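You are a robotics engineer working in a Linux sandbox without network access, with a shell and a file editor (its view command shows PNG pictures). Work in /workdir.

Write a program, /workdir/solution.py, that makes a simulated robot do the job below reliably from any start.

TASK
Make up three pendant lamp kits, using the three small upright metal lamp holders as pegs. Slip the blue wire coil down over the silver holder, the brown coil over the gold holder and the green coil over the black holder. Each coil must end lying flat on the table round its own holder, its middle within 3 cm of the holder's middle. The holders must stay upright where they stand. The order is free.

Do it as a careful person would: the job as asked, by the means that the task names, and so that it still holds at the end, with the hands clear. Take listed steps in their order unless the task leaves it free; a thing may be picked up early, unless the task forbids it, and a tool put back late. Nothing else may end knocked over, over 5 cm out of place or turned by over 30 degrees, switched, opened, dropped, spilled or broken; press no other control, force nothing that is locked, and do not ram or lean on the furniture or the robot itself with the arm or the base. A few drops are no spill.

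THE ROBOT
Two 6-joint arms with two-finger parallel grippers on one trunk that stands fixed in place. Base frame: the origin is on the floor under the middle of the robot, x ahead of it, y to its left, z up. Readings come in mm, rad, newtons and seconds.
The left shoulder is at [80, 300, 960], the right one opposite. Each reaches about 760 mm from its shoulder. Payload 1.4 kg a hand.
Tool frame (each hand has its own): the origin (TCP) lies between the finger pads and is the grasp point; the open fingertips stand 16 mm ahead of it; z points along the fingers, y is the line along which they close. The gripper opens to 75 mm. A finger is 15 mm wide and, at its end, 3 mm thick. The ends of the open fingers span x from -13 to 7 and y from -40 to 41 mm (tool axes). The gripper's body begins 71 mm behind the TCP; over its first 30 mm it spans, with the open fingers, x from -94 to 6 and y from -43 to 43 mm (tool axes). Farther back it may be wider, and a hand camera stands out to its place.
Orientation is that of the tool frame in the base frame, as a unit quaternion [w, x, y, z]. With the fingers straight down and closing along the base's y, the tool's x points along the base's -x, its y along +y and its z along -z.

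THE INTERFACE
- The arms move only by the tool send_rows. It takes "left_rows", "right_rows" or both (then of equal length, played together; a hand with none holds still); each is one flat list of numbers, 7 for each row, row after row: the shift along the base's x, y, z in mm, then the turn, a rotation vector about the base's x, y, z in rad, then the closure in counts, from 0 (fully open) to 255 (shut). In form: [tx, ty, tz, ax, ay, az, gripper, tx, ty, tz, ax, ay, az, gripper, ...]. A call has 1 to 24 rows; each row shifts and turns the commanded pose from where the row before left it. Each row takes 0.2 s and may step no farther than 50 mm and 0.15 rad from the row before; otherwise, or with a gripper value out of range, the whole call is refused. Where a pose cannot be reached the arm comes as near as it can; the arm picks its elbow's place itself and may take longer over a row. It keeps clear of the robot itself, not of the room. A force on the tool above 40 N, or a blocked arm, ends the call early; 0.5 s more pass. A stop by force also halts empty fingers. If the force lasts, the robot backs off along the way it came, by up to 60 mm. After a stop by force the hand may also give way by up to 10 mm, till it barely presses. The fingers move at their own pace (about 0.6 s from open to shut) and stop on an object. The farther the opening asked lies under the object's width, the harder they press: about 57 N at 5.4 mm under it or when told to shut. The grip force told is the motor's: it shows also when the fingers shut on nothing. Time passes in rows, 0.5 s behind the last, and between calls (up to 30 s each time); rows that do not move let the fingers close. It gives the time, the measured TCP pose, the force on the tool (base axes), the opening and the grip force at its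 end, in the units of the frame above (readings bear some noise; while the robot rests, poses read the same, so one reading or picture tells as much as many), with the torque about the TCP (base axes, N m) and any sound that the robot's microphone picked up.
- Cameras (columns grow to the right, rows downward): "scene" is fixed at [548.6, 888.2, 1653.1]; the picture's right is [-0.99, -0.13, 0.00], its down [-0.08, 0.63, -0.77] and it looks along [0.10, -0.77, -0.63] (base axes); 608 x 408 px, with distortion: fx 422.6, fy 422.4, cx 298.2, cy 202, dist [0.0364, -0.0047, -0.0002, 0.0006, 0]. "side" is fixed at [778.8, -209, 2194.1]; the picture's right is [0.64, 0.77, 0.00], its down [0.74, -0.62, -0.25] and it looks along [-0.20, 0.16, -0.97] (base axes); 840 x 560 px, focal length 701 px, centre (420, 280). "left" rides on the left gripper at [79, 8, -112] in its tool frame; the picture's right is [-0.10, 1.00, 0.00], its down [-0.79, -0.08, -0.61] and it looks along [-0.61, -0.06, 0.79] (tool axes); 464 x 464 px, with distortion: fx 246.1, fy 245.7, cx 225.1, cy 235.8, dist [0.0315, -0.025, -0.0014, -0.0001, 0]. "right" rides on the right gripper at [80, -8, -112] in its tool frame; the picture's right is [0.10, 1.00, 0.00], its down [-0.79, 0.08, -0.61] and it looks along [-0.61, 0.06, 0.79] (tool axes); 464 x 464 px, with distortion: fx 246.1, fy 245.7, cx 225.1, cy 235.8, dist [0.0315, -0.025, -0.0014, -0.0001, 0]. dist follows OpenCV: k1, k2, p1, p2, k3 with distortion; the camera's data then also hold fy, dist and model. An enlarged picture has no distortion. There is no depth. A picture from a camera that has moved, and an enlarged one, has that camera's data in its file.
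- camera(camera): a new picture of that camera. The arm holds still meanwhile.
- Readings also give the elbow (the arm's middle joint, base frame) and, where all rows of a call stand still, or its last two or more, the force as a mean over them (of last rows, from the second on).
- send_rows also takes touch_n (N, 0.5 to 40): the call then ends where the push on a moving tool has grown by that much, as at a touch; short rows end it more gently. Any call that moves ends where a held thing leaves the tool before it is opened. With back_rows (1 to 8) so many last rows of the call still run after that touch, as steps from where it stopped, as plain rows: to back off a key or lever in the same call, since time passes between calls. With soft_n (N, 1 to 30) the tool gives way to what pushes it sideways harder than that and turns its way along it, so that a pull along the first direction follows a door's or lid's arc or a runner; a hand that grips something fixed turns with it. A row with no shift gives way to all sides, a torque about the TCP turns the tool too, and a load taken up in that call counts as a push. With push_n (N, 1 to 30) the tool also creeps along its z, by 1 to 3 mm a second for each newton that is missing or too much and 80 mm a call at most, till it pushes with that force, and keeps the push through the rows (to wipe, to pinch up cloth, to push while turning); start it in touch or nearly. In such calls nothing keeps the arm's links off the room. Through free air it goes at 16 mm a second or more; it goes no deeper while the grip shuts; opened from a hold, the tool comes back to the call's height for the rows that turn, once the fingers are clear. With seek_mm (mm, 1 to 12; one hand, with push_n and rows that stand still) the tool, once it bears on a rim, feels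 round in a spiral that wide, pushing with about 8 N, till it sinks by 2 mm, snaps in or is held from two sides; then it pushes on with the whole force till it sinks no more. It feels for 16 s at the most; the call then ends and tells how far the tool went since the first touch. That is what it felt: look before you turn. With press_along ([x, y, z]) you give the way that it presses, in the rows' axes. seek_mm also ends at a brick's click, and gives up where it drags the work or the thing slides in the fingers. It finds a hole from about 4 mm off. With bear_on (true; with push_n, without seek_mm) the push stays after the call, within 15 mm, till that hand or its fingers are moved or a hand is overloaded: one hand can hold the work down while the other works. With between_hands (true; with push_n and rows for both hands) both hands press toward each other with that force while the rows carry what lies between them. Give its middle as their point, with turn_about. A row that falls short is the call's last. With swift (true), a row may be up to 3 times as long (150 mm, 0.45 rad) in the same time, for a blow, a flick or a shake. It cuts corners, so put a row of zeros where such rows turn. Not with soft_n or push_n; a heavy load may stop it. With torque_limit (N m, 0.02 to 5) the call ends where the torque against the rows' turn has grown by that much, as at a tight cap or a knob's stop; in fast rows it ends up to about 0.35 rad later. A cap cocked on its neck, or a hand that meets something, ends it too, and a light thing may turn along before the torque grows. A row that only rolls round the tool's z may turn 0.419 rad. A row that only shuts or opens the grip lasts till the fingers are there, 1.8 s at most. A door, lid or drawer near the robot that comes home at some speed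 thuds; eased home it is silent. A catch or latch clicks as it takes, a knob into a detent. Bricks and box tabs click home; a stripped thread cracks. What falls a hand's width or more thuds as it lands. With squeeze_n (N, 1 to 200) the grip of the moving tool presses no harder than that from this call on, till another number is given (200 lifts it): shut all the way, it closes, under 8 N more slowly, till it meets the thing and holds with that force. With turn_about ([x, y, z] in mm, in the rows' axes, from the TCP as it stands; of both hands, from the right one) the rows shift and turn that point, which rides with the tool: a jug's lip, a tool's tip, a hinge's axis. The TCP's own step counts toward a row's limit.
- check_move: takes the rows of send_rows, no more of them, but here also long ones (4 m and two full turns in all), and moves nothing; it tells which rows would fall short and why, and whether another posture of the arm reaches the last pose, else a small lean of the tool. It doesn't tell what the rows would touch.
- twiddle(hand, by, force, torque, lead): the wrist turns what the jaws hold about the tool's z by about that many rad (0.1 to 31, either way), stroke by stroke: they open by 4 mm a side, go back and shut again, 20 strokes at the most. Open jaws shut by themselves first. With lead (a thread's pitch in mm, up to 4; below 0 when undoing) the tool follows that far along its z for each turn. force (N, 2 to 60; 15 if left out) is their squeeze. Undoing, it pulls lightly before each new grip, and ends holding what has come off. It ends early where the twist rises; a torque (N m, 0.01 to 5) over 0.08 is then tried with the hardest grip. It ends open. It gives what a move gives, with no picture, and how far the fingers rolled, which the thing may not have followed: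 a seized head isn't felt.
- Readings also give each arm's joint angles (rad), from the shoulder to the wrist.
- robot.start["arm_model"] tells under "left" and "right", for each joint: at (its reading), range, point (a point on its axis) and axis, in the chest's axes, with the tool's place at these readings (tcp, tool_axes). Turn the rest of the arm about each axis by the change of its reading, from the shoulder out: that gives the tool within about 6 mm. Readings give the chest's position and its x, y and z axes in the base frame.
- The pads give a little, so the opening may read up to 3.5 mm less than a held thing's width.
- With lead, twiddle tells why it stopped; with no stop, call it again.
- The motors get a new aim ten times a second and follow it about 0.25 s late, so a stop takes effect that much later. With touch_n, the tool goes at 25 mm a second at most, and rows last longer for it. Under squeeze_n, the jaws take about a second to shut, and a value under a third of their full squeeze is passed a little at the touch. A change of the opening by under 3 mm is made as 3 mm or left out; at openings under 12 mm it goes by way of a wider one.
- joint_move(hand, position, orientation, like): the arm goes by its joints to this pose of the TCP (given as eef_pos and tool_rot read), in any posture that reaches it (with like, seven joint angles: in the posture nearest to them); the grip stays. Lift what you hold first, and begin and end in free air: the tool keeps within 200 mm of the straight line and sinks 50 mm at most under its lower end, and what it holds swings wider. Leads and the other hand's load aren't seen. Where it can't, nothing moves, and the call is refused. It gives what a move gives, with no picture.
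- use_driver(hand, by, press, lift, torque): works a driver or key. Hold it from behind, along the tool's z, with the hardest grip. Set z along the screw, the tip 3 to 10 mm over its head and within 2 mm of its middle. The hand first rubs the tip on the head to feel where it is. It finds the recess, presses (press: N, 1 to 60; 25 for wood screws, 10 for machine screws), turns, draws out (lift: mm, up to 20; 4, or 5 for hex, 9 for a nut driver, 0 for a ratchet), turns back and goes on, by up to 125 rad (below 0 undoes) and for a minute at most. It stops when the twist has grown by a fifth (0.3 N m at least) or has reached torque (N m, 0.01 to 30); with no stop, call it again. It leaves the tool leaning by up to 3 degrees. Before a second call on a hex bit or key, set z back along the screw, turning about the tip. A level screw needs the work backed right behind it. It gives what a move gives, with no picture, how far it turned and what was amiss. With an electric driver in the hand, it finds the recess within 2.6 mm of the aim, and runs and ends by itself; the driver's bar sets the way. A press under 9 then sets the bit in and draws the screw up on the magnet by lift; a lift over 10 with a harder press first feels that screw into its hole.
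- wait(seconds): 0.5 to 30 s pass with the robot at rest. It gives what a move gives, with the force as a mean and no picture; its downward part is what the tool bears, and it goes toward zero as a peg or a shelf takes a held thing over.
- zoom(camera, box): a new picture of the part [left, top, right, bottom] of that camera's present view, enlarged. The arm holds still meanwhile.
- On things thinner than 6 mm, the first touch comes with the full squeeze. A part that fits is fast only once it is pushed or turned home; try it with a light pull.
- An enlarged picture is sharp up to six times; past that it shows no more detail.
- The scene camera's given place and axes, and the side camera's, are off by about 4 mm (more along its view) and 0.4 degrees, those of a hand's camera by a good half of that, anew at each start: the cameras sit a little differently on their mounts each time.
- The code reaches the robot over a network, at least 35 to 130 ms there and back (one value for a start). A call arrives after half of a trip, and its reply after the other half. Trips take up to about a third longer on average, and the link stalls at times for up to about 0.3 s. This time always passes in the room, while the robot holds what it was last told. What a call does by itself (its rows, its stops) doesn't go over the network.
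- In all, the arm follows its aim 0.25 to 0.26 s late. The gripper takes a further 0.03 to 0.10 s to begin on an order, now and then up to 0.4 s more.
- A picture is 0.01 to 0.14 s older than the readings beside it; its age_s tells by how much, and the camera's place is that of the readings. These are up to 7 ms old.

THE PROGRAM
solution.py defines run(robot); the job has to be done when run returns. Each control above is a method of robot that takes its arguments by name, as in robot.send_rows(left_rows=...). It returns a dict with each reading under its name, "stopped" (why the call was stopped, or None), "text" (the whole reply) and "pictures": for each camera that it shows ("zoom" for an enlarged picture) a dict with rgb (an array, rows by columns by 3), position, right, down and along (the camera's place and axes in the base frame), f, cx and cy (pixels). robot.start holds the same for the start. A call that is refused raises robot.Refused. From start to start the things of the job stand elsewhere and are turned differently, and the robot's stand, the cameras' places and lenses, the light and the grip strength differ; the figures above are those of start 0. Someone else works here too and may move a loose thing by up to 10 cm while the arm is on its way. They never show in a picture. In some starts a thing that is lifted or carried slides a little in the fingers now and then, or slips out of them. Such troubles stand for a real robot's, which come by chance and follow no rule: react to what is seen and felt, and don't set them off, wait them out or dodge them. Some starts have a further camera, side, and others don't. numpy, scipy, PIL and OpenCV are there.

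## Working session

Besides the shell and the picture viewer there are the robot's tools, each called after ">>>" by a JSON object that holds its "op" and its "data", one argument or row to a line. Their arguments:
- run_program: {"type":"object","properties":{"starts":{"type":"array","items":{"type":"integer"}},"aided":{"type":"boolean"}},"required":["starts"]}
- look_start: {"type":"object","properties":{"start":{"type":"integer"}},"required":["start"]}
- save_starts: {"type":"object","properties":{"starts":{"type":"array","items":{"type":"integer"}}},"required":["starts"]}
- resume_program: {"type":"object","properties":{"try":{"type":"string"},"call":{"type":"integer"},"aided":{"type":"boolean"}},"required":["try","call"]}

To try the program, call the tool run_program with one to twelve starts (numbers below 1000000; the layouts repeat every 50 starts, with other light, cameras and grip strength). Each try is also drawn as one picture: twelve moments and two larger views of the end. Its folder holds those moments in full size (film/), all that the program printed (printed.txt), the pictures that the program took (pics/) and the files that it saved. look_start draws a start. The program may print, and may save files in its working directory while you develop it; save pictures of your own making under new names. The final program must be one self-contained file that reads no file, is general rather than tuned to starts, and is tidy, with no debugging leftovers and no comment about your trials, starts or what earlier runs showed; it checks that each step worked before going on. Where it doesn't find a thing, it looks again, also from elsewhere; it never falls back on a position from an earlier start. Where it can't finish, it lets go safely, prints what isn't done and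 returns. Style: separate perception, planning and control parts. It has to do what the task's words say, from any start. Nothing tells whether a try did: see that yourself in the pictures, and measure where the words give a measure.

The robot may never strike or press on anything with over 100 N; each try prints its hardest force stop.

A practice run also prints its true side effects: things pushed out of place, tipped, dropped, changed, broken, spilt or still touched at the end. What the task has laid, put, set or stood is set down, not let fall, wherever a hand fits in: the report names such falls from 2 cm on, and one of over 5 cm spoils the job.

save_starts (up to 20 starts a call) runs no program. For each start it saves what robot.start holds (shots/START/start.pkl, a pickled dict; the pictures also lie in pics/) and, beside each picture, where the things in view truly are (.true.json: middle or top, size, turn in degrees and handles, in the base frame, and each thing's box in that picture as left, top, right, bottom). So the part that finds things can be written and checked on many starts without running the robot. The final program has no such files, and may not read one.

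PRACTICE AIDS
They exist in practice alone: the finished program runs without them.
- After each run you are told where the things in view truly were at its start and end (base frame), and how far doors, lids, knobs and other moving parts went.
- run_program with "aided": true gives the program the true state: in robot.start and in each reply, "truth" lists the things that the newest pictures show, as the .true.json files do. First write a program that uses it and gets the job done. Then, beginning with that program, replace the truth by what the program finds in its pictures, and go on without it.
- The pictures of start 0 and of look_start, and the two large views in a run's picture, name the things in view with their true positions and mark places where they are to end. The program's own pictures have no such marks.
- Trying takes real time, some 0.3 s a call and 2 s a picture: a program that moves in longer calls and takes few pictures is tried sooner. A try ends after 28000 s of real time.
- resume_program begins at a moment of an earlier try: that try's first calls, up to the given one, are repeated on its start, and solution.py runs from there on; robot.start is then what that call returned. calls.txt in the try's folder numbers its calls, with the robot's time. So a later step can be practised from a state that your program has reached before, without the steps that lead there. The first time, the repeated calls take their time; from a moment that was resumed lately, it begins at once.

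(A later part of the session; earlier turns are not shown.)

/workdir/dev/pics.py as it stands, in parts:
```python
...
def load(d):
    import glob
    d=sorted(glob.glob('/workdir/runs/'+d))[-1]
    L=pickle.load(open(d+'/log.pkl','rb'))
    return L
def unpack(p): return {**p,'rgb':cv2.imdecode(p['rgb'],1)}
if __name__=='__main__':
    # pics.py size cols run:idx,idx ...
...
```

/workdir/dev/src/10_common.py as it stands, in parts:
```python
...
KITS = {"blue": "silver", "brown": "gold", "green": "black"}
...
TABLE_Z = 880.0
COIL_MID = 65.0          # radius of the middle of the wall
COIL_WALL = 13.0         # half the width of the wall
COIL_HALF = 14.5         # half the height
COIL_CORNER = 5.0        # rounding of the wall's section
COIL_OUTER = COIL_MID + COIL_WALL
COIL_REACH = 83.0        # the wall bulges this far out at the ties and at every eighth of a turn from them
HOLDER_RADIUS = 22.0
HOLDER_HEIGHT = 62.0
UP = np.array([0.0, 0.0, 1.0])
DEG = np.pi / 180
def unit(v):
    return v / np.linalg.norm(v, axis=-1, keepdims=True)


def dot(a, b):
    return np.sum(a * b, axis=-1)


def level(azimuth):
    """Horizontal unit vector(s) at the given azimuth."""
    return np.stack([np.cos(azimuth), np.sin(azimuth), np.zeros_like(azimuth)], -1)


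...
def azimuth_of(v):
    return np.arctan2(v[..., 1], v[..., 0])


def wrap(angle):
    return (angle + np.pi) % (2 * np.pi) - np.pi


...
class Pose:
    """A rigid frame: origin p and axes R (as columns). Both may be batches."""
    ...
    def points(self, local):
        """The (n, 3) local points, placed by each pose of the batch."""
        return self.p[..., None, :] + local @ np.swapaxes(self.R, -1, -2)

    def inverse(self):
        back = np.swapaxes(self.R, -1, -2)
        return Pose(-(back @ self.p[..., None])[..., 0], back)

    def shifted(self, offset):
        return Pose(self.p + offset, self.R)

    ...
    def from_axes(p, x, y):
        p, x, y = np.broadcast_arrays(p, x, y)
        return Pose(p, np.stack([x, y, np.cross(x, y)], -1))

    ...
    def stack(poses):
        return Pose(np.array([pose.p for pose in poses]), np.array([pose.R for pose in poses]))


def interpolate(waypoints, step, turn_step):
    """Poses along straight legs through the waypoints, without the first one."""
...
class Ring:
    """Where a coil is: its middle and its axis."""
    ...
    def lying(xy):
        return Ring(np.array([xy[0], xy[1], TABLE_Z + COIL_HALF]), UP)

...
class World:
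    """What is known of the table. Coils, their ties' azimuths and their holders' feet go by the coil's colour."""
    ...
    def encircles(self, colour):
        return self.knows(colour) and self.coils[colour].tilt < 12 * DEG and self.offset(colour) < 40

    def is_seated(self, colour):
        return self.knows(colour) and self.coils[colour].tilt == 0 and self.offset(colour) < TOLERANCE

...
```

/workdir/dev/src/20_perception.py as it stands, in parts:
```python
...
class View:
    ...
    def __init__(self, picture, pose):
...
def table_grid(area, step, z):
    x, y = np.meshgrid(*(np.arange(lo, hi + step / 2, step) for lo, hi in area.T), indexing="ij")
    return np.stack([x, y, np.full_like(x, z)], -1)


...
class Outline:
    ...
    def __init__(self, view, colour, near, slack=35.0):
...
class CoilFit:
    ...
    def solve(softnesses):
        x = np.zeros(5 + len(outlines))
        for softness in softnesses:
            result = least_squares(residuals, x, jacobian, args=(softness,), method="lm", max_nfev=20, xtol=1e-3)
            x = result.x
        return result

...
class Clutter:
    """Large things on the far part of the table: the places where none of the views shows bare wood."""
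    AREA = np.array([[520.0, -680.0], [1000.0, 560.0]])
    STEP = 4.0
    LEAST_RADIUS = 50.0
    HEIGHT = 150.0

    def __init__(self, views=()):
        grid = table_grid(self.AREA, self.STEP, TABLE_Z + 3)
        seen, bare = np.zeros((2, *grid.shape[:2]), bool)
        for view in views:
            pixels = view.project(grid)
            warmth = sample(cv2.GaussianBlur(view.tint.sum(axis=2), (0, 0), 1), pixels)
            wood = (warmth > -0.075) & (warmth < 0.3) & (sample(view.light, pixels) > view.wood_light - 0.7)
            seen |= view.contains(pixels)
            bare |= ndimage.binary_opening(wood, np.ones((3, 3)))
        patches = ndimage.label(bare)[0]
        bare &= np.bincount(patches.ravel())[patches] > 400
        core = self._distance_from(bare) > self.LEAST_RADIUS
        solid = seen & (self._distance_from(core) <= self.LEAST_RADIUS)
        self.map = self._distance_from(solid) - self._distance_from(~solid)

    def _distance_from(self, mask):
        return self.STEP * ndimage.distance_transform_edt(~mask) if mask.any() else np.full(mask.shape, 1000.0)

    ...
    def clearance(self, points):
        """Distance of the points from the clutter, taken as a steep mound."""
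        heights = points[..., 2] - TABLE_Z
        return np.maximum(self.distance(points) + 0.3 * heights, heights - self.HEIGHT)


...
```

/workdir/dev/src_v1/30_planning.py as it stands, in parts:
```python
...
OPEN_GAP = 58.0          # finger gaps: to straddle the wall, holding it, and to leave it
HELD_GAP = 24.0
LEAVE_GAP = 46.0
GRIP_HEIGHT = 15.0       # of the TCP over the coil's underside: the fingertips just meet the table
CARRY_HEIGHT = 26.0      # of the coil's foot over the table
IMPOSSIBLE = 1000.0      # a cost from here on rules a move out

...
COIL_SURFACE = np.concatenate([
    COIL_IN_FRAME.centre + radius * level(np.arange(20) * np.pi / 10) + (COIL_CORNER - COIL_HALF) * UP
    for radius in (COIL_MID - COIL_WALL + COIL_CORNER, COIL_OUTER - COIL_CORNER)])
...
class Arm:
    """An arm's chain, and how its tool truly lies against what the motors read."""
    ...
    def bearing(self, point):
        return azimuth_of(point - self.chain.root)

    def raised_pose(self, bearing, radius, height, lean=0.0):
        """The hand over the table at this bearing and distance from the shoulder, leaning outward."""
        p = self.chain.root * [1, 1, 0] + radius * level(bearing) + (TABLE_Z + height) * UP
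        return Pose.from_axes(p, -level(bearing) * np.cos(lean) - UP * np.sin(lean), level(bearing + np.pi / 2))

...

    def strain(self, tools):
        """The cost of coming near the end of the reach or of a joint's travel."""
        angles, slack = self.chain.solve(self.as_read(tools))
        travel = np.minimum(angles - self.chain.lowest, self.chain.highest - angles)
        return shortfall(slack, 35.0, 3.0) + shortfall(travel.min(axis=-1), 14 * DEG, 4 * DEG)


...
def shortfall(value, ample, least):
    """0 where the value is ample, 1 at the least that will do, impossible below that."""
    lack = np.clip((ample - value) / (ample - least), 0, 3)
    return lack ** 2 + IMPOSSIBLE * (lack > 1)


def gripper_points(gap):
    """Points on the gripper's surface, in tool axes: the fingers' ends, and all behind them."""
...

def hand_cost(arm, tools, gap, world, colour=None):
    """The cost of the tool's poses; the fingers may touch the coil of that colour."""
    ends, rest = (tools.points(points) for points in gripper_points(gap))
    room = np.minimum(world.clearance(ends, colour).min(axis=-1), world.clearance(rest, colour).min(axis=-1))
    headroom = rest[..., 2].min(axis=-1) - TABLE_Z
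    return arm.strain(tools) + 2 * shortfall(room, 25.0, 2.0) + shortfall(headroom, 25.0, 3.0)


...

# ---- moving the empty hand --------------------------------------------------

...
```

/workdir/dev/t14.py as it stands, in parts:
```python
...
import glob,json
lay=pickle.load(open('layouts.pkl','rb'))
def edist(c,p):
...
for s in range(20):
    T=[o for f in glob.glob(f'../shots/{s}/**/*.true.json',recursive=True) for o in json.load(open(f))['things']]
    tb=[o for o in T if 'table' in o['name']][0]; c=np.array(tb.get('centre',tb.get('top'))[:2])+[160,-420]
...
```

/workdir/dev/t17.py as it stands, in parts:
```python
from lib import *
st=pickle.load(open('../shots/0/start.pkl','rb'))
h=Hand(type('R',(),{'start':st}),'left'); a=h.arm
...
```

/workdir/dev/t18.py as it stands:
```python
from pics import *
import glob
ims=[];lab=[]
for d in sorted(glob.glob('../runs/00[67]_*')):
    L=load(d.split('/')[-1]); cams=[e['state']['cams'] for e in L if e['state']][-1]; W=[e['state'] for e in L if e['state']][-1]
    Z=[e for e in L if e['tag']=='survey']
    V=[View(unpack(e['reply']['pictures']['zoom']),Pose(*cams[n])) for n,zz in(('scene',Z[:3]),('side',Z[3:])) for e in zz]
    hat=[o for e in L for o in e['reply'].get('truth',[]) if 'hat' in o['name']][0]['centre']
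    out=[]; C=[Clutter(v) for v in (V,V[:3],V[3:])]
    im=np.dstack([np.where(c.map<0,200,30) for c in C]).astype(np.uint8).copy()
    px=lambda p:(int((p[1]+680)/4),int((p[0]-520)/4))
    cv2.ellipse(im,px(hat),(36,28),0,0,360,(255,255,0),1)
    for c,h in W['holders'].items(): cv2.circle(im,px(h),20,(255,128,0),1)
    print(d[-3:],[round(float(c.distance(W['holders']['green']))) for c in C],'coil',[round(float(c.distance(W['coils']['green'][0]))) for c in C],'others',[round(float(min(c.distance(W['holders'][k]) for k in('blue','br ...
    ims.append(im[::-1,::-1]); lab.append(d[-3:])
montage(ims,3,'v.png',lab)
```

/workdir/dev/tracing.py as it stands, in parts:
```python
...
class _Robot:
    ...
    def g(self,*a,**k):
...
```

View /workdir/dev/v.png

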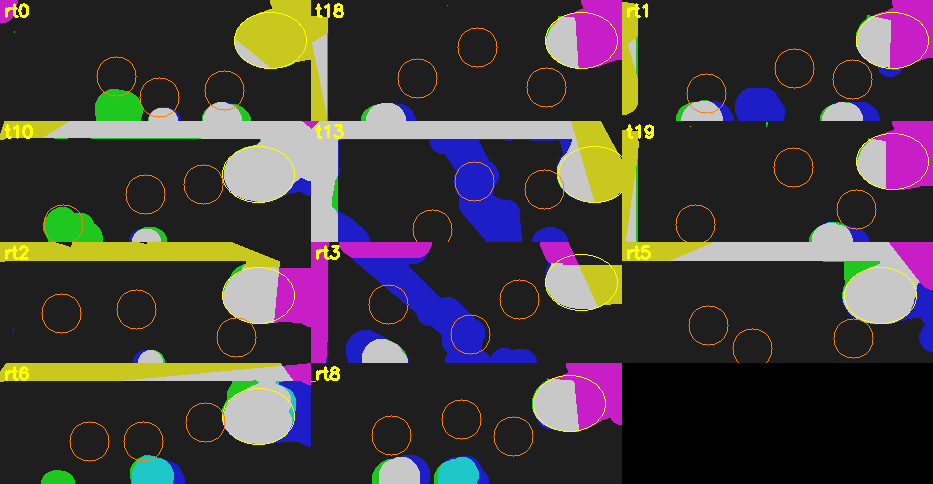

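```bash
cd /workdir/dev; python3 - <<'E'
def sub(path,old,new,count=1):
    s=open(path).read(); assert old in s,(path,old); open(path,'w').write(s.replace(old,new,count))
p='src/20_perception.py'
sub(p,'''    def __init__(self, views=()):''','''    def __init__(self, views=(), coils=()):''')
sub(p,'''        core = self._distance_from(bare) > self.LEAST_RADIUS
''','''        for ring in coils:
            bare |= np.linalg.norm(grid - ring.centre, axis=-1) < COIL_OUTER
        core = self._distance_from(bare) > self.LEAST_RADIUS
''')
sub(p,'''    """Large things on the far part of the table: the places where none of the views shows bare wood."""''',
'''    """Large things on the far part of the table: where there is no coil and none of the views shows bare wood."""''')
sub('t18.py',"C=[Clutter(v) for","C=[Clutter(v,[Ring(*r) for r in L[Z.index(Z[0])+12]['state']['coils'].values()]) for")

p='src/30_planning.py'
sub(p,'''GRIP_HEIGHT = 15.0       # of the TCP over the coil's underside: the fingertips just meet the table
CARRY_HEIGHT''','''FINGERTIP = 16.0         # how far the fingers reach beyond the TCP
PAD = np.array([-8.0, 0.0, -14.0])      # in tool axes: the middle of where the fingers bear on the wall
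CARRY_HEIGHT''')
sub(p,'''IMPOSSIBLE = 1000.0 ''','''EASY_REACH = 520.0       # up to this far from the shoulder, a coil is easily picked up
NEAREST_X = 430.0        # no coil is set down nearer to the table's front edge
IMPOSSIBLE = 1000.0 ''')
sub(p,'''    def strain(self, tools):''','''    def lookout_poses(self):
        inward = -np.sign(self.chain.root[1])
        return [self.raised_pose(inward * 20 * DEG, 260.0, 235.0, 30 * DEG),
                self.raised_pose(0.0, 340.0, 250.0, 38 * DEG)]

    def distance(self, points):
        return np.linalg.norm((points - self.chain.root)[..., :2], axis=-1)

    def strain(self, tools):''')
sub(p,'''        return shortfall(slack, 35.0, 3.0) + shortfall''','''        return 3 * shortfall(slack, 50.0, 3.0) + shortfall''')
s=open(p).read()
s=s[:s.index('def hand_cost')]+'''def clutter_cost(world, points):
    """The cost of coming near clutter. It rules nothing out, as places hidden from the cameras look like clutter."""
    return np.clip(1 - world.clutter.clearance(points).min(axis=-1) / 25, 0, 2) ** 2


def hand_cost(arm, tools, gap, world, colour):
    """The cost of the tool's poses; the fingers may touch the coil of that colour."""
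    ends, rest = (tools.points(points) for points in gripper_points(gap))
    room = np.minimum(world.clearance(ends, colour).min(axis=-1), world.clearance(rest, colour).min(axis=-1))
    headroom = rest[..., 2].min(axis=-1) - TABLE_Z
    return (arm.strain(tools) + 2 * shortfall(room, 25.0, 2.0) + shortfall(headroom, 25.0, 3.0)
            + clutter_cost(world, rest))


def held_cost(arm, frames, grip, world, colour):
    """The cost of holding the coil at these frames."""
    surface = frames.points(COIL_SURFACE)
    room = world.clearance(surface, colour).min(axis=-1) - COIL_CORNER
    return (hand_cost(arm, frames @ grip, HELD_GAP, world, colour) + 2 * shortfall(room, 22.0, 1.0)
            + clutter_cost(world, surface))


def lying_room(places, world, colour, but_holder=None):
    """How far the coil would be from the other coils and the holders if it lay at these places."""
    return world.clearance(places * [1, 1, 0] + (TABLE_Z + COIL_HALF) * UP, colour, but_holder) - COIL_REACH


def spot_cost(arm, places, world, colour):
    """The cost of leaving the coil at these places, to pick it up again."""
    room = np.minimum(lying_room(places, world, colour), world.clutter.distance(places) - COIL_REACH)
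    too_far = np.maximum(arm.distance(places) - EASY_REACH, 0)
    return 5 * np.clip(1 - room / 30, 0, 2) ** 2 + (too_far / 70) ** 2 + IMPOSSIBLE * (places[..., 0] < NEAREST_X)


def grid(*values):
    """Every combination of the values, as flat arrays."""
    return [axis.ravel() for axis in np.meshgrid(*values, indexing="ij")]


# ---- frames and grips -------------------------------------------------------

def frame_on(ring, way):
    """The frame on this ring whose x axis is nearest to the given way(s)."""
    x = unit(way - dot(way, ring.normal)[..., None] * ring.normal)
    return Pose.from_axes(ring.centre - COIL_OUTER * x - COIL_HALF * ring.normal, x, np.cross(ring.normal, x))


def frame_at(foot, heading, tilt):
    x = level(heading) * np.cos(tilt)[..., None] + UP * np.sin(tilt)[..., None]
    return Pose.from_axes(foot, x, level(heading + np.pi / 2))


def heading_of(frames):
    return azimuth_of(frames.R[..., 0])


def laid_flat(frames):
    """Where the coil's middle comes to lie when it sinks flat about its foot."""
    return frames.p + COIL_OUTER * level(heading_of(frames))


def grip_pose(side, lean, cant=0.0):
    """The tool in the frame. Its fingers straddle the wall down to the table, lean along it and cant across it."""
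    across, down = np.array([np.cos(cant), 0.0, np.sin(cant)]), np.array([np.sin(cant), 0.0, -np.cos(cant)])
    y, z = side * across, down * np.cos(lean) - np.array([0.0, side * np.sin(lean), 0.0])
    x = np.cross(y, z)
    p = (across @ [COIL_WALL, 0.0, COIL_HALF]) * across - FINGERTIP * down
    p[1] = -PAD @ [x[1], y[1], z[1]]
    return Pose.from_axes(p, x, y)


def grip_of(hold):
    """The tool in the frame of a coil that lies like this in the tool's axes."""
    return frame_on(hold, np.array([0.0, np.sign(hold.centre[1]), 0.0])).inverse()


def lifted(poses):
    return poses.shifted(CARRY_HEIGHT * UP)


def withdrawn(tools):
    """Where the hand comes from before it grips, and goes to after it lets go."""
    return tools.shifted(40 * UP - 40 * tools.R[..., 2])


# ---- setting a coil down ----------------------------------------------------

@dataclass(frozen=True)
class Hook:
    """How the coil goes over its holder. Each field may be a batch."""
    heading: np.ndarray
    tilt: np.ndarray
    depth: np.ndarray        # from the coil's foot to the holder's middle: along the heading
    aside: np.ndarray        # and to the left of it

    def __getitem__(self, index):
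        return Hook(self.heading[index], self.tilt[index], self.depth[index], self.aside[index])

    def frame(self, holder, height, short=0.0):
        reach = ((self.depth + short)[..., None] * level(self.heading)
                 + self.aside[..., None] * level(self.heading + np.pi / 2))
        return frame_at(holder - reach + height * UP, self.heading, self.tilt)

    def before(self, holder):
        return self.frame(holder, CARRY_HEIGHT + 4, 45.0)

    def over(self, holder):
        return self.frame(holder, CARRY_HEIGHT)

    def down(self, holder):
        return self.frame(holder, 0.0)


def swing_room(frames, holder):
    """By how much the coil's inside clears the holder as it sinks flat about its foot."""
    rim = HOLDER_RADIUS * level(np.arange(16) * np.pi / 8)
    outline = holder + np.concatenate([rim, rim + HOLDER_HEIGHT * UP]) - frames.p[..., None, :] * [1, 1, 0]
    heading = heading_of(frames)[..., None]
    ahead = np.hypot(dot(outline, level(heading)), outline[..., 2] - TABLE_Z)
    across = dot(outline, level(heading + np.pi / 2))
    return COIL_MID - COIL_WALL - np.hypot(ahead - COIL_OUTER, across).max(axis=-1)


def best_seats(headings, world, colour):
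    """For each heading: the best depth and aside, which lay the coil clear of its neighbours, and their cost."""
    holder = world.holders[colour]
    depths, asides = grid(np.arange(68.0, 89.0, 2), np.arange(-18.0, 19.0, 3))
    frames = Hook(*np.broadcast_arrays(headings[:, None], 0.0, depths, asides)).down(holder)
    middles = laid_flat(frames)
    crowding = np.clip(COIL_REACH + 4 - world.clutter.distance(middles), 0, 60)
    costs = (2 * shortfall(swing_room(frames, holder), 18.0, 4.0) + (crowding / 11) ** 2
             + 2 * shortfall(lying_room(middles, world, colour, colour), 10.0, -12.0)
             + (np.linalg.norm(middles - holder, axis=-1) / 25) ** 2)
    best = costs.argmin(axis=1)
    return depths[best], asides[best], costs.min(axis=1)


def hook_options(arm, world, colour):
    """All ways for this arm to hook the coil over its holder, and what they cost whatever the grip."""
    sideways = np.arange(-64, 65, 8) * DEG
    headings = arm.bearing(world.holders[colour]) + sideways
    depths, asides, costs = best_seats(headings, world, colour)
    k, tilts = grid(np.arange(len(headings)), np.arange(32, 61, 4) * DEG)
    return (Hook(headings[k], tilts, depths[k], asides[k]),
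            costs[k] + 0.3 * (sideways[k] / (45 * DEG)) ** 2 + ((tilts - 30 * DEG) / (15 * DEG)) ** 2)


def hook_costs(arm, hooks, grip, world, colour):
    holder = world.holders[colour]
    opened = hooks.down(holder) @ grip
    return np.max([hand_cost(arm, hooks.before(holder) @ grip, HELD_GAP, world, colour),
                   hand_cost(arm, hooks.over(holder) @ grip, HELD_GAP, world, colour),
                   hand_cost(arm, opened, LEAVE_GAP, world, colour),
                   hand_cost(arm, withdrawn(opened), LEAVE_GAP, world, colour)], axis=0)


@dataclass(frozen=True)
class Carry:
    cost: float
    hook: Hook
    frames: list             # waypoints up to just before the holder


def plan_route(arm, start, hook, grip, world, colour):
    """The lowest clear way for the held coil from its present frame to the hook."""
    goal, heading, tilt = hook.before(world.holders[colour]), heading_of(start), np.arcsin(start.R[2, 0])
    routes = []
    for height, back, first_tilt in zip(*grid((CARRY_HEIGHT + 4, 55.0, 90.0), (0.0, 35.0), (tilt, hook.tilt))):
        foot = np.array([*start.p[:2], TABLE_Z + height]) - back * level(heading)
        frames = [frame_at(foot, heading, first_tilt), goal.shifted((foot[2] - goal.p[2]) * UP), goal]
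        path = Pose.stack(interpolate([start, *frames], 20.0, 10 * DEG)[1:])
        detour = (height - CARRY_HEIGHT) / 50 + back / 150 + abs(first_tilt - tilt) / 4
        routes.append(Carry(held_cost(arm, path, grip, world, colour).max() + detour, hook, frames))
    return min(routes, key=lambda route: route.cost)


def turning_cost(a, b):
    return 0.4 * (wrap(a - b) / (60 * DEG)) ** 2


def plan_carry(arm, start, grip, world, colour):
    """The best way to bring the held coil from its present frame to its holder."""
    hooks, costs = hook_options(arm, world, colour)
    costs = costs + hook_costs(arm, hooks, grip, world, colour) + turning_cost(hooks.heading, heading_of(start))
    carries = []
    for k in np.argsort(costs)[:5]:
        route = plan_route(arm, start, hooks[k], grip, world, colour)
        carries.append(replace(route, cost=route.cost + costs[k]))
    return min(carries, key=lambda carry: carry.cost)


def plan_put_down(arm, start, grip, world, colour):
    """A frame on the table, straight back from this one, at which the held coil can be laid down clear."""
    heading, backs = heading_of(start), np.arange(0.0, 240.0, 15)
    feet = np.array([*start.p[:2], TABLE_Z]) - backs[:, None] * level(heading)
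    frames = frame_at(feet, np.full_like(backs, heading), np.full_like(backs, np.arcsin(start.R[2, 0])))
    going = np.maximum.accumulate(held_cost(arm, lifted(frames), grip, world, colour))
    return frames[np.argmin(going + spot_cost(arm, laid_flat(frames), world, colour) + backs / 200)]


# ---- taking hold of a coil --------------------------------------------------

@dataclass(frozen=True)
class Pick:
    """How to take a coil: to carry it to its holder or, given a goal (from the holder's foot), to slide it there."""
    cost: float
    arm: Arm
    colour: str
    heading: float
    grip: Pose
    goal: np.ndarray = None

    def tool(self, ring):
        return frame_on(ring, level(self.heading)) @ self.grip


def bulge_cost(headings, tie):
    """The cost of gripping near a bulge of the wall, off which the coil would roll aside when it is let go."""
    from_flat = wrap(8 * (headings - tie) + np.pi) / 8
    return (from_flat / (10 * DEG)) ** 2


def pick_headings(arm, world, colour):
    """The headings at which this arm might grip the coil, and their costs."""
    tie = world.ties[colour]
    headings = tie + np.arange(48) * 7.5 * DEG
    headings = wrap(headings[np.abs(wrap(headings - arm.bearing(world.coils[colour].centre))) < 120 * DEG])
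    return headings, bulge_cost(headings, tie)


def pick_costs(arm, tools, world, colour):
    return np.max([hand_cost(arm, pose, OPEN_GAP, world, colour) for pose in (tools, withdrawn(tools))], axis=0)


def plan_pick(arm, world, colour):
    """The best grip to carry this coil by, judged by the whole way to its holder."""
    ring, options = world.coils[colour], []
    headings, bulges = pick_headings(arm, world, colour)
    hooks, seating = hook_options(arm, world, colour)
    for side, lean in zip(*grid((-1, 1), np.arange(0, 50, 8) * DEG)):
        grip = grip_pose(side, lean)
        taking = pick_costs(arm, frame_on(ring, level(headings)) @ grip, world, colour) + bulges
        if taking.min() < IMPOSSIBLE:
            hooking = seating + hook_costs(arm, hooks, grip, world, colour)
            costs = taking[:, None] + hooking + turning_cost(headings[:, None], hooks.heading)
            i, k = np.unravel_index(np.argmin(costs), costs.shape)
            options.append((costs[i, k] + (lean / (30 * DEG)) ** 2, headings[i], grip, hooks[k]))
    picks = []
    for cost, heading, grip, hook in sorted(options, key=lambda option: option[0])[:5]:
        route = plan_route(arm, lifted(frame_on(ring, level(heading))), hook, grip, world, colour)
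        picks.append(Pick(cost + route.cost, arm, colour, heading, grip))
    return cheapest(picks)


def better_seat(world, colour):
    """The way that a coil round its holder has to slide to lie well inside the tolerance and off any clutter."""
    radii, azimuths = grid(np.arange(0.0, 25.0, 3), np.arange(36) * 10 * DEG)
    places = world.holders[colour] + radii[:, None] * level(azimuths)
    costs = 0.02 * radii ** 2 - np.minimum(world.clutter.distance(places), COIL_REACH + 15)
    way = (places[np.argmin(costs)] - world.coils[colour].centre) * [1, 1, 0]
    return way if np.linalg.norm(way) > 4 else None


def way_nearer(arm, world, colour):
    """A clear way to slide the coil to where it is easier to pick up."""
    centre = world.coils[colour].centre
    lengths, azimuths = np.arange(0.0, 220.0, 15), arm.bearing(centre) + np.arange(100, 261, 10) * DEG
    ways = lengths[:, None, None] * level(azimuths)
    room = lying_room(centre + ways, world, colour)
    blocked = np.minimum.accumulate(room, axis=0) < min(room[0, 0] - 1, 6.0)
    costs = spot_cost(arm, centre + ways, world, colour) + IMPOSSIBLE * blocked + lengths[:, None] / 300
    way = ways[np.unravel_index(np.argmin(costs), costs.shape)]
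    return way if way.any() else None


def plan_slide(arm, world, colour):
    """The best grip to slide this coil by, and where to."""
    ring, picks = world.coils[colour], []
    way = better_seat(world, colour) if world.encircles(colour) else way_nearer(arm, world, colour)
    if way is None or ring.tilt > 15 * DEG:
        return None
    headings, bulges = pick_headings(arm, world, colour)
    askew = 1 + np.cos(headings - azimuth_of(way))
    for side, lean, cant in zip(*grid((-1, 1), np.arange(0, 50, 12) * DEG, np.arange(0, 31, 10) * DEG)):
        grip = grip_pose(side, lean, cant)
        tools = frame_on(ring, level(headings)) @ grip
        costs = (pick_costs(arm, tools, world, colour) + pick_costs(arm, tools.shifted(way), world, colour)
                 + bulges / 2 + 3 * askew + (lean / (30 * DEG)) ** 2 + (cant / (20 * DEG)) ** 2)
        best = np.argmin(costs)
        picks.append(Pick(costs[best], arm, colour, headings[best], grip, ring.centre + way - world.holders[colour]))
    return cheapest(picks)


def cheapest(picks):
    return min((pick for pick in picks if pick and pick.cost < IMPOSSIBLE), key=lambda pick: pick.cost, default=None)


def plan_move(arms, world, colour):
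    """What to do next with this coil: carry it to its holder or, where that isn't needed or possible, slide it."""
    carrying = None if world.encircles(colour) else cheapest(plan_pick(arm, world, colour) for arm in arms)
    return carrying or cheapest(plan_slide(arm, world, colour) for arm in arms)


'''+s[s.index('# ---- moving the empty hand'):]
open(p,'w').write(s)
E
python3 t18.py
cat > t7.py <<'E'
from lib import *
import json,glob,sys
lay=pickle.load(open('layouts.pkl','rb'))
st=pickle.load(open('../shots/0/start.pkl','rb'))
arms=[Arm(st,n) for n in('left','right')]
def world(s,rng):
    L=lay[s]; C=Clutter(); g=table_grid(C.AREA,C.STEP,880.)
    T=[o for f in glob.glob(f'../shots/{s}/**/*.true.json',recursive=True) for o in json.load(open(f))['things']]
    c=np.array([o for o in T if 'table' in o['name']][0]['top'][:2])+[160,-420]
    solid=(((g[...,:2]-c)/[112.5,143])**2).sum(-1)<1; C.map=C._distance_from(solid)-C._distance_from(~solid)
    w=World(C); w.coils={c:Ring.lying(p) for c,p in L['coils'].items()}; w.holders={c:np.array([*p,880.]) for c,p in L['holders'].items()}
    w.ties={c:rng.uniform(0,np.pi) for c in KITS}
    return w
def desc(p):
    z=p.grip.R[:,2]; return f'{p.colour[:2]} {p.arm.name[0]} c{p.cost:.1f} s{np.sign(p.grip.R[0,1]):.0f} l{abs(np.arcsin(z[1]))/DEG:.0f} k{np.arctan2(z[0],-z[2])/DEG:.0f} h{p.heading/DEG:.0f}'
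if __name__=='__main__':
  rng=np.random.default_rng(0)
  for s in lay:
    w=world(s,rng); out=[]; t=time.time()
    while True:
        p=cheapest(plan_move(arms,w,c) for c in KITS if not w.is_seated(c))
        if p is None or len(out)>4: break
        c=plan_carry(p.arm,lifted(frame_on(w.coils[p.colour],level(p.heading))),p.grip,w,p.colour); h=w.holders[p.colour]
        sl=p.arm.chain.solve(c.hook.over(h)@p.grip)[1]
        out.append(f'{desc(p)}>{c.hook.heading/DEG:.0f} a{c.hook.tilt/DEG:.0f} d{c.hook.depth:.0f},{c.hook.aside:.0f} sl{sl:.0f} z{c.frames[0].p[2]-880:.0f}'.replace(' k0','').replace(' z30','')+(f' hat{w.clutter.distance(laid_flat(c.hook.down(h))):.0f}' if w.clutter.distance(h)<95 else '')+' |')
        w.coils[p.colour]=Ring.lying(laid_flat(c.hook.down(h)))
    print(s,*out,'' if len(out)==3 else 'FAIL',f'{time.time()-t:.0f}s')
E
python3 t7.py
```

```text
rt0 [143, 143, 143] coil [132, 132, 132] others [361, 359, 361]
t18 [111, 111, 111] coil [111, 111, 111] others [279, 205, 279]
rt1 [96, 96, 94] coil [93, 93, 92] others [265, 265, 265]
t10 [88, 88, 84] coil [68, 68, 64] others [225, -66, 225]
t13 [66, 65, 66] coil [70, 69, 70] others [170, 170, -80]
t19 [118, 118, 117] coil [106, 106, 104] others [238, 194, 238]
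rt2 [70, 68, 70] coil [70, 69, 70] others [194, 194, 170]
rt3 [118, 117, 118] coil [328, 328, 111] others [184, 354, -59]
rt5 [77, 77, 77] coil [78, 78, 78] others [258, 258, 258]
rt6 [74, 70, 70] coil [63, 59, 59] others [241, 241, 242]
rt8 [121, 121, 119] coil [135, 135, 134] others [293, 290, 292]
0 gr r c0.8 s1 l8 h30>13 a32 d72,0 sl100 | br r c1.0 s-1 l16 h-19>6 a32 d72,0 sl99 | bl l c2.2 s1 l32 h47>6 a32 d72,0 sl50 |  2s
1 gr r c0.7 s-1 l8 h-38>-14 a32 d72,0 sl72 | bl l c0.9 s1 l8 h25>8 a32 d72,0 sl111 | br r c3.4 s-1 l40 h-11>-10 a32 d72,0 sl33 |  2s
2 bl l c0.5 s-1 l0 h-3>2 a32 d72,0 sl38 | gr r c2.3 s1 l8 h30>40 a32 d74,-12 sl49 hat78 | br l c3.0 s1 l32 h19>-6 a40 d72,0 sl24 |  2s
3 br r c1.0 s-1 l8 h-11>5 a32 d72,0 sl77 | gr r c1.0 s1 l8 h23>2 a40 d72,0 sl38 | bl l c1.1 s-1 l16 h-34>-12 a36 d72,0 sl33 |  2s
4 bl l c0.7 s1 l0 h-3>-2 a32 d72,0 sl140 | gr r c1.0 s-1 l16 h-26>-10 a36 d72,0 sl43 | br r c2.0 s-1 l32 h-16>10 a32 d72,0 sl41 |  2s
5 bl l c0.5 s1 l8 h9>-0 a32 d72,0 sl76 | gr r c0.9 s1 l0 h-15>1 a32 d78,-3 sl125 hat81 | br l c1.0 s1 l16 h-2>-19 a32 d72,0 sl113 |  2s
6 bl l c0.5 s1 l0 h-14>-9 a32 d72,0 sl61 | gr r c1.3 s1 l8 h28>4 a40 d72,-6 sl35 hat83 | br r c2.3 s-1 l32 h-36>1 a32 d72,0 sl32 |  2s
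7 bl l c0.6 s1 l0 h-0>-11 a36 d72,0 sl38 | br l c1.7 s1 l8 h8>-21 a44 d72,0 sl41 | gr r c3.0 s-1 l0 h4>19 a40 d68,-15 sl32 hat79 |  2s
8 gr r c0.5 s-1 l0 h22>13 a32 d72,0 sl51 | bl l c1.1 s-1 l16 h-47>-21 a32 d72,0 sl45 | br r c5.8 s1 l32 h92>35 a48 d72,0 sl13 |  2s
9 bl l c0.4 s1 l0 h-26>-15 a32 d72,0 sl79 | br r c1.0 s-1 l16 h11>20 a32 d72,0 sl88 | gr r c1.8 s1 l0 h5>16 a32 d72,-12 sl98 hat78 |  2s
10 bl l c0.5 s1 l0 h11>10 a32 d72,0 sl154 | gr r c1.5 s-1 l0 h2>11 a40 d70,-9 sl41 hat82 | br r c1.8 s-1 l24 h3>16 a40 d72,0 sl38 |  2s
11 gr r c0.5 s1 l0 h-12>-3 a32 d72,0 sl82 | bl l c0.7 s1 l8 h17>5 a32 d72,0 sl143 | br r c2.7 s-1 l32 h-18>10 a40 d72,0 sl41 |  2s
12 bl l c0.6 s1 l0 h-25>-22 a32 d72,0 sl140 | gr r c1.0 s1 l16 h11>7 a32 d72,0 sl66 | br r c1.8 s-1 l24 h3>9 a36 d72,0 sl40 |  2s
13 bl l c0.6 s-1 l8 h-48>-40 a32 d72,0 sl122 | gr r c2.2 s1 l8 h35>10 a36 d68,-15 sl39 hat80 | br r c2.3 s-1 l0 h35>25 a48 d72,0 sl35 |  2s
14 gr r c0.8 s1 l0 h3>0 a36 d72,0 sl36 | bl l c1.0 s-1 l0 h-6>-0 a40 d72,0 sl36 | br r c2.0 s-1 l24 h-7>11 a40 d72,0 sl31 |  2s
15 bl l c0.4 s-1 l0 h3>1 a32 d72,0 sl114 | gr r c0.5 s1 l0 h-0>8 a32 d72,0 sl72 | br r c1.1 s1 l16 h63>34 a36 d72,0 sl36 |  2s
16 gr r c0.6 s-1 l0 h-16>-13 a32 d72,0 sl192 | br r c0.9 s-1 l16 h-8>11 a32 d72,0 sl43 | bl l c1.5 s1 l24 h38>24 a32 d72,0 sl92 |  2s
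17 gr r c0.6 s1 l0 h-12>-19 a32 d72,0 sl137 | br r c0.8 s-1 l16 h0>13 a32 d72,0 sl62 | bl l c1.0 s1 l16 h21>9 a32 d72,0 sl54 |  2s
18 gr r c0.6 s1 l8 h14>0 a32 d72,0 sl96 | bl l c0.7 s-1 l8 h-52>-30 a32 d72,0 sl40 | br r c5.1 s-1 l24 h5>7 a48 d72,0 sl7 |  2s
19 bl l c0.6 s-1 l0 h-14>-11 a32 d72,0 sl146 | gr r c0.9 s1 l8 h32>9 a32 d72,0 sl91 | br r c4.7 s-1 l16 h-26>6 a52 d72,0 sl16 |  2s
```

```bash
cd /workdir/dev; cat > t20.py <<'E'
from t7 import *
w=world(18,np.random.default_rng(0)); a=arms[1]; c='brown'; h=w.holders[c]; print(a.distance(h),a.distance(w.coils[c].centre))
hd,b=pick_headings(a,w,c)
for side in(-1,1):
  for lean in (0,8,16,24,32):
    g=grip_pose(side,lean*DEG); tk=pick_costs(a,frame_on(w.coils[c],level(hd))@g,w,c)
    hooks,cs=hook_options(a,w,c); hc=hook_costs(a,hooks,g,w,c); out=[]
    for t in (44,48,52,56,60):
        m=np.where(abs(hooks.tilt/DEG-t)<1)[0]; k=m[np.argmin((cs+hc)[m])]; H=hooks[k]; T=H.down(h)@g
        out.append(f"{t}: c{min(hc[k],99):.1f} sw{(H.heading-a.bearing(h))/DEG:.0f} sl{a.chain.solve(H.over(h)@g)[1]:.0f}/{a.chain.solve(withdrawn(T))[1]:.0f} hr{T.points(gripper_points(46)[1])[:,2].min()-880:.0f}")
    print(side,lean,f'take {min(tk.min(),99):.1f}',' | '.join(out))
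E
python3 t20.py
```

```text
773.3635690928297 519.3407455611392
-1 0 take 99.0 44: c99.0 sw8 sl-12/1 hr12 | 48: c3.4 sw8 sl3/20 hr9 | 52: c1.7 sw8 sl18/38 hr6 | 56: c99.0 sw8 sl32/55 hr2 | 60: c99.0 sw8 sl45/71 hr-1
-1 8 take 99.0 44: c99.0 sw0 sl-13/-0 hr11 | 48: c3.5 sw0 sl3/19 hr8 | 52: c1.8 sw0 sl18/38 hr5 | 56: c99.0 sw0 sl33/55 hr2 | 60: c99.0 sw0 sl46/72 hr-1
-1 16 take 1.7 44: c99.0 sw-8 sl-12/2 hr10 | 48: c3.2 sw-8 sl4/21 hr7 | 52: c1.8 sw0 sl19/37 hr4 | 56: c99.0 sw0 sl33/55 hr1 | 60: c99.0 sw0 sl47/71 hr-2
-1 24 take 0.0 44: c99.0 sw-8 sl-9/4 hr9 | 48: c2.7 sw-8 sl7/23 hr6 | 52: c99.0 sw-8 sl22/41 hr3 | 56: c99.0 sw-8 sl35/58 hr-0 | 60: c99.0 sw0 sl44/66 hr-3
-1 32 take 0.0 44: c99.0 sw-16 sl-4/12 hr7 | 48: c2.5 sw-16 sl11/29 hr4 | 52: c99.0 sw-16 sl25/46 hr1 | 56: c99.0 sw-16 sl37/61 hr-2 | 60: c99.0 sw-8 sl47/70 hr-4
1 0 take 99.0 44: c99.0 sw-8 sl-12/1 hr12 | 48: c3.4 sw-8 sl3/20 hr9 | 52: c1.7 sw-8 sl18/38 hr6 | 56: c99.0 sw-8 sl32/55 hr2 | 60: c99.0 sw-8 sl45/71 hr-1
1 8 take 99.0 44: c99.0 sw0 sl-13/-0 hr11 | 48: c3.5 sw0 sl3/19 hr8 | 52: c1.8 sw0 sl18/38 hr5 | 56: c99.0 sw0 sl33/55 hr2 | 60: c99.0 sw0 sl46/72 hr-1
1 16 take 1.7 44: c99.0 sw8 sl-12/2 hr10 | 48: c3.2 sw8 sl4/21 hr7 | 52: c1.8 sw0 sl19/37 hr4 | 56: c99.0 sw0 sl33/55 hr1 | 60: c99.0 sw0 sl47/71 hr-2
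1 24 take 0.0 44: c99.0 sw8 sl-9/4 hr9 | 48: c2.7 sw8 sl7/23 hr6 | 52: c99.0 sw8 sl22/41 hr3 | 56: c99.0 sw8 sl35/58 hr-0 | 60: c99.0 sw0 sl44/66 hr-3
1 32 take 0.0 44: c99.0 sw16 sl-4/12 hr7 | 48: c2.5 sw16 sl11/29 hr4 | 52: c99.0 sw16 sl25/46 hr1 | 56: c99.0 sw16 sl37/61 hr-2 | 60: c99.0 sw8 sl47/70 hr-4
```

```bash
cd /workdir/dev; ls -la . src src_v1; wc -l src/*.py; cat build.sh
```

```text
.:
total 13712
drwxr-xr-x 4 agent agent    4096 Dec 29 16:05 .
drwxr-xr-x 7 agent agent    4096 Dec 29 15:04 ..
-rw-r--r-- 1 agent agent    2815 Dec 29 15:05 base.py
-rwxr-xr-x 1 agent agent     371 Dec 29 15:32 build.sh
-rw-r--r-- 1 agent agent     614 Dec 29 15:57 calls.py
-rw-r--r-- 1 agent agent     837 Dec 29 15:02 cam.py
-rw-r--r-- 1 agent agent    1204 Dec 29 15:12 col.py
-rw-r--r-- 1 agent agent     198 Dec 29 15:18 data.py
-rw-r--r-- 1 agent agent    1540 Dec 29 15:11 geo.py
-rw-r--r-- 1 agent agent    1177 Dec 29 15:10 kin.py
-rw-r--r-- 1 agent agent    3143 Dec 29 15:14 kin2.py
-rw-r--r-- 1 agent agent    3813 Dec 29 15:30 layouts.pkl
-rw-r--r-- 1 agent agent    1312 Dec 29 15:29 lib.py
-rw-r--r-- 1 agent agent 3296309 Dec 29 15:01 m1.png
-rw-r--r-- 1 agent agent 3233977 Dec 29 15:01 m2.png
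-rw-r--r-- 1 agent agent 3687950 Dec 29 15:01 m3.png
-rw-r--r-- 1 agent agent     725 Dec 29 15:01 montage.py
-rw-r--r-- 1 agent agent    1058 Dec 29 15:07 ov.py
-rw-r--r-- 1 agent agent    1255 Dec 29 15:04 p1.py
-rw-r--r-- 1 agent agent    1570 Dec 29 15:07 p2.py
-rw-r--r-- 1 agent agent    2415 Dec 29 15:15 p3.py
-rw-r--r-- 1 agent agent     838 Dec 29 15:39 pics.py
-rw-r--r-- 1 agent agent    1484 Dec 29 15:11 reach.py
-rw-r--r-- 1 agent agent     694 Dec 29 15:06 show.py
drwxr-xr-x 2 agent agent    4096 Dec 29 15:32 src
drwxr-xr-x 2 agent agent    4096 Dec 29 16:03 src_v1
-rw-r--r-- 1 agent agent     684 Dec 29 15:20 t1.py
-rw-r--r-- 1 agent agent     625 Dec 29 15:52 t10.py
-rw-r--r-- 1 agent agent    1555 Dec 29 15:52 t11.py
-rw-r--r-- 1 agent agent    2123 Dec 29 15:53 t12.py
-rw-r--r-- 1 agent agent    2090 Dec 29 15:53 t13.py
-rw-r--r-- 1 agent agent    1190 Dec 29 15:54 t14.py
-rw-r--r-- 1 agent agent    1266 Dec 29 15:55 t15.py
-rw-r--r-- 1 agent agent    1054 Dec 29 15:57 t16.py
-rw-r--r-- 1 agent agent     690 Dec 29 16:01 t17.py
-rw-r--r-- 1 agent agent    1189 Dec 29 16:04 t18.py
-rw-r--r-- 1 agent agent    1020 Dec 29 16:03 t19.py
-rw-r--r-- 1 agent agent    1037 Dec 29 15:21 t2.py
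-rw-r--r-- 1 agent agent     793 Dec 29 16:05 t20.py
-rw-r--r-- 1 agent agent     645 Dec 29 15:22 t3.py
-rw-r--r-- 1 agent agent    1231 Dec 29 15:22 t4.py
-rw-r--r-- 1 agent agent    1248 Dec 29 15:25 t5.py
-rw-r--r-- 1 agent agent    1092 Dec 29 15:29 t6.py
-rw-r--r-- 1 agent agent    1821 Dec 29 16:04 t7.py
-rw-r--r-- 1 agent agent     985 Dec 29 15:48 t8.py
-rw-r--r-- 1 agent agent    1157 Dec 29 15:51 t9.py
-rw-r--r-- 1 agent agent    4838 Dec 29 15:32 tracing.py
-rw-r--r-- 1 agent agent     776 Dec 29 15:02 truth.py
-rw-r--r-- 1 agent agent   16922 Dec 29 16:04 v.png
-rw-r--r-- 1 agent agent 1619373 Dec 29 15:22 v2.png
-rw-r--r-- 1 agent agent 1985976 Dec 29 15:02 z1.png

src:
total 84
drwxr-xr-x 2 agent agent  4096 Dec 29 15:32 .
drwxr-xr-x 4 agent agent  4096 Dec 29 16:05 ..
-rw-r--r-- 1 agent agent  7414 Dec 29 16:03 10_common.py
-rw-r--r-- 1 agent agent 21601 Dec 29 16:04 20_perception.py
-rw-r--r-- 1 agent agent 22614 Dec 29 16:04 30_planning.py
-rw-r--r-- 1 agent agent  4193 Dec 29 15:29 40_control.py
-rw-r--r-- 1 agent agent 10519 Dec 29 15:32 50_job.py

src_v1:
total 72
drwxr-xr-x 2 agent agent  4096 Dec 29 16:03 .
drwxr-xr-x 4 agent agent  4096 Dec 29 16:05 ..
-rw-r--r-- 1 agent agent  6839 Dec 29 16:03 10_common.py
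-rw-r--r-- 1 agent agent 17500 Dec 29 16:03 20_perception.py
-rw-r--r-- 1 agent agent 15469 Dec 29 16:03 30_planning.py
-rw-r--r-- 1 agent agent  4193 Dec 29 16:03 40_control.py
-rw-r--r-- 1 agent agent 10519 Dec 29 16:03 50_job.py
  212 src/10_common.py
  443 src/20_perception.py
  463 src/30_planning.py
   96 src/40_control.py
  222 src/50_job.py
 1436 total
#!/bin/bash
# build.sh [dev [hidden cameras]] : concatenates the sources into solution.py
cd /workdir/dev
cat src/*.py > ../solution.py
if [ "$1" = dev ]; then echo "HIDE='$2'.split()" >> ../solution.py; cat tracing.py >> ../solution.py; [ -n "$3" ] && cat $3 >> ../solution.py; fi
python3 -c "import ast;ast.parse(open('../solution.py').read())" && wc -l ../solution.py
```

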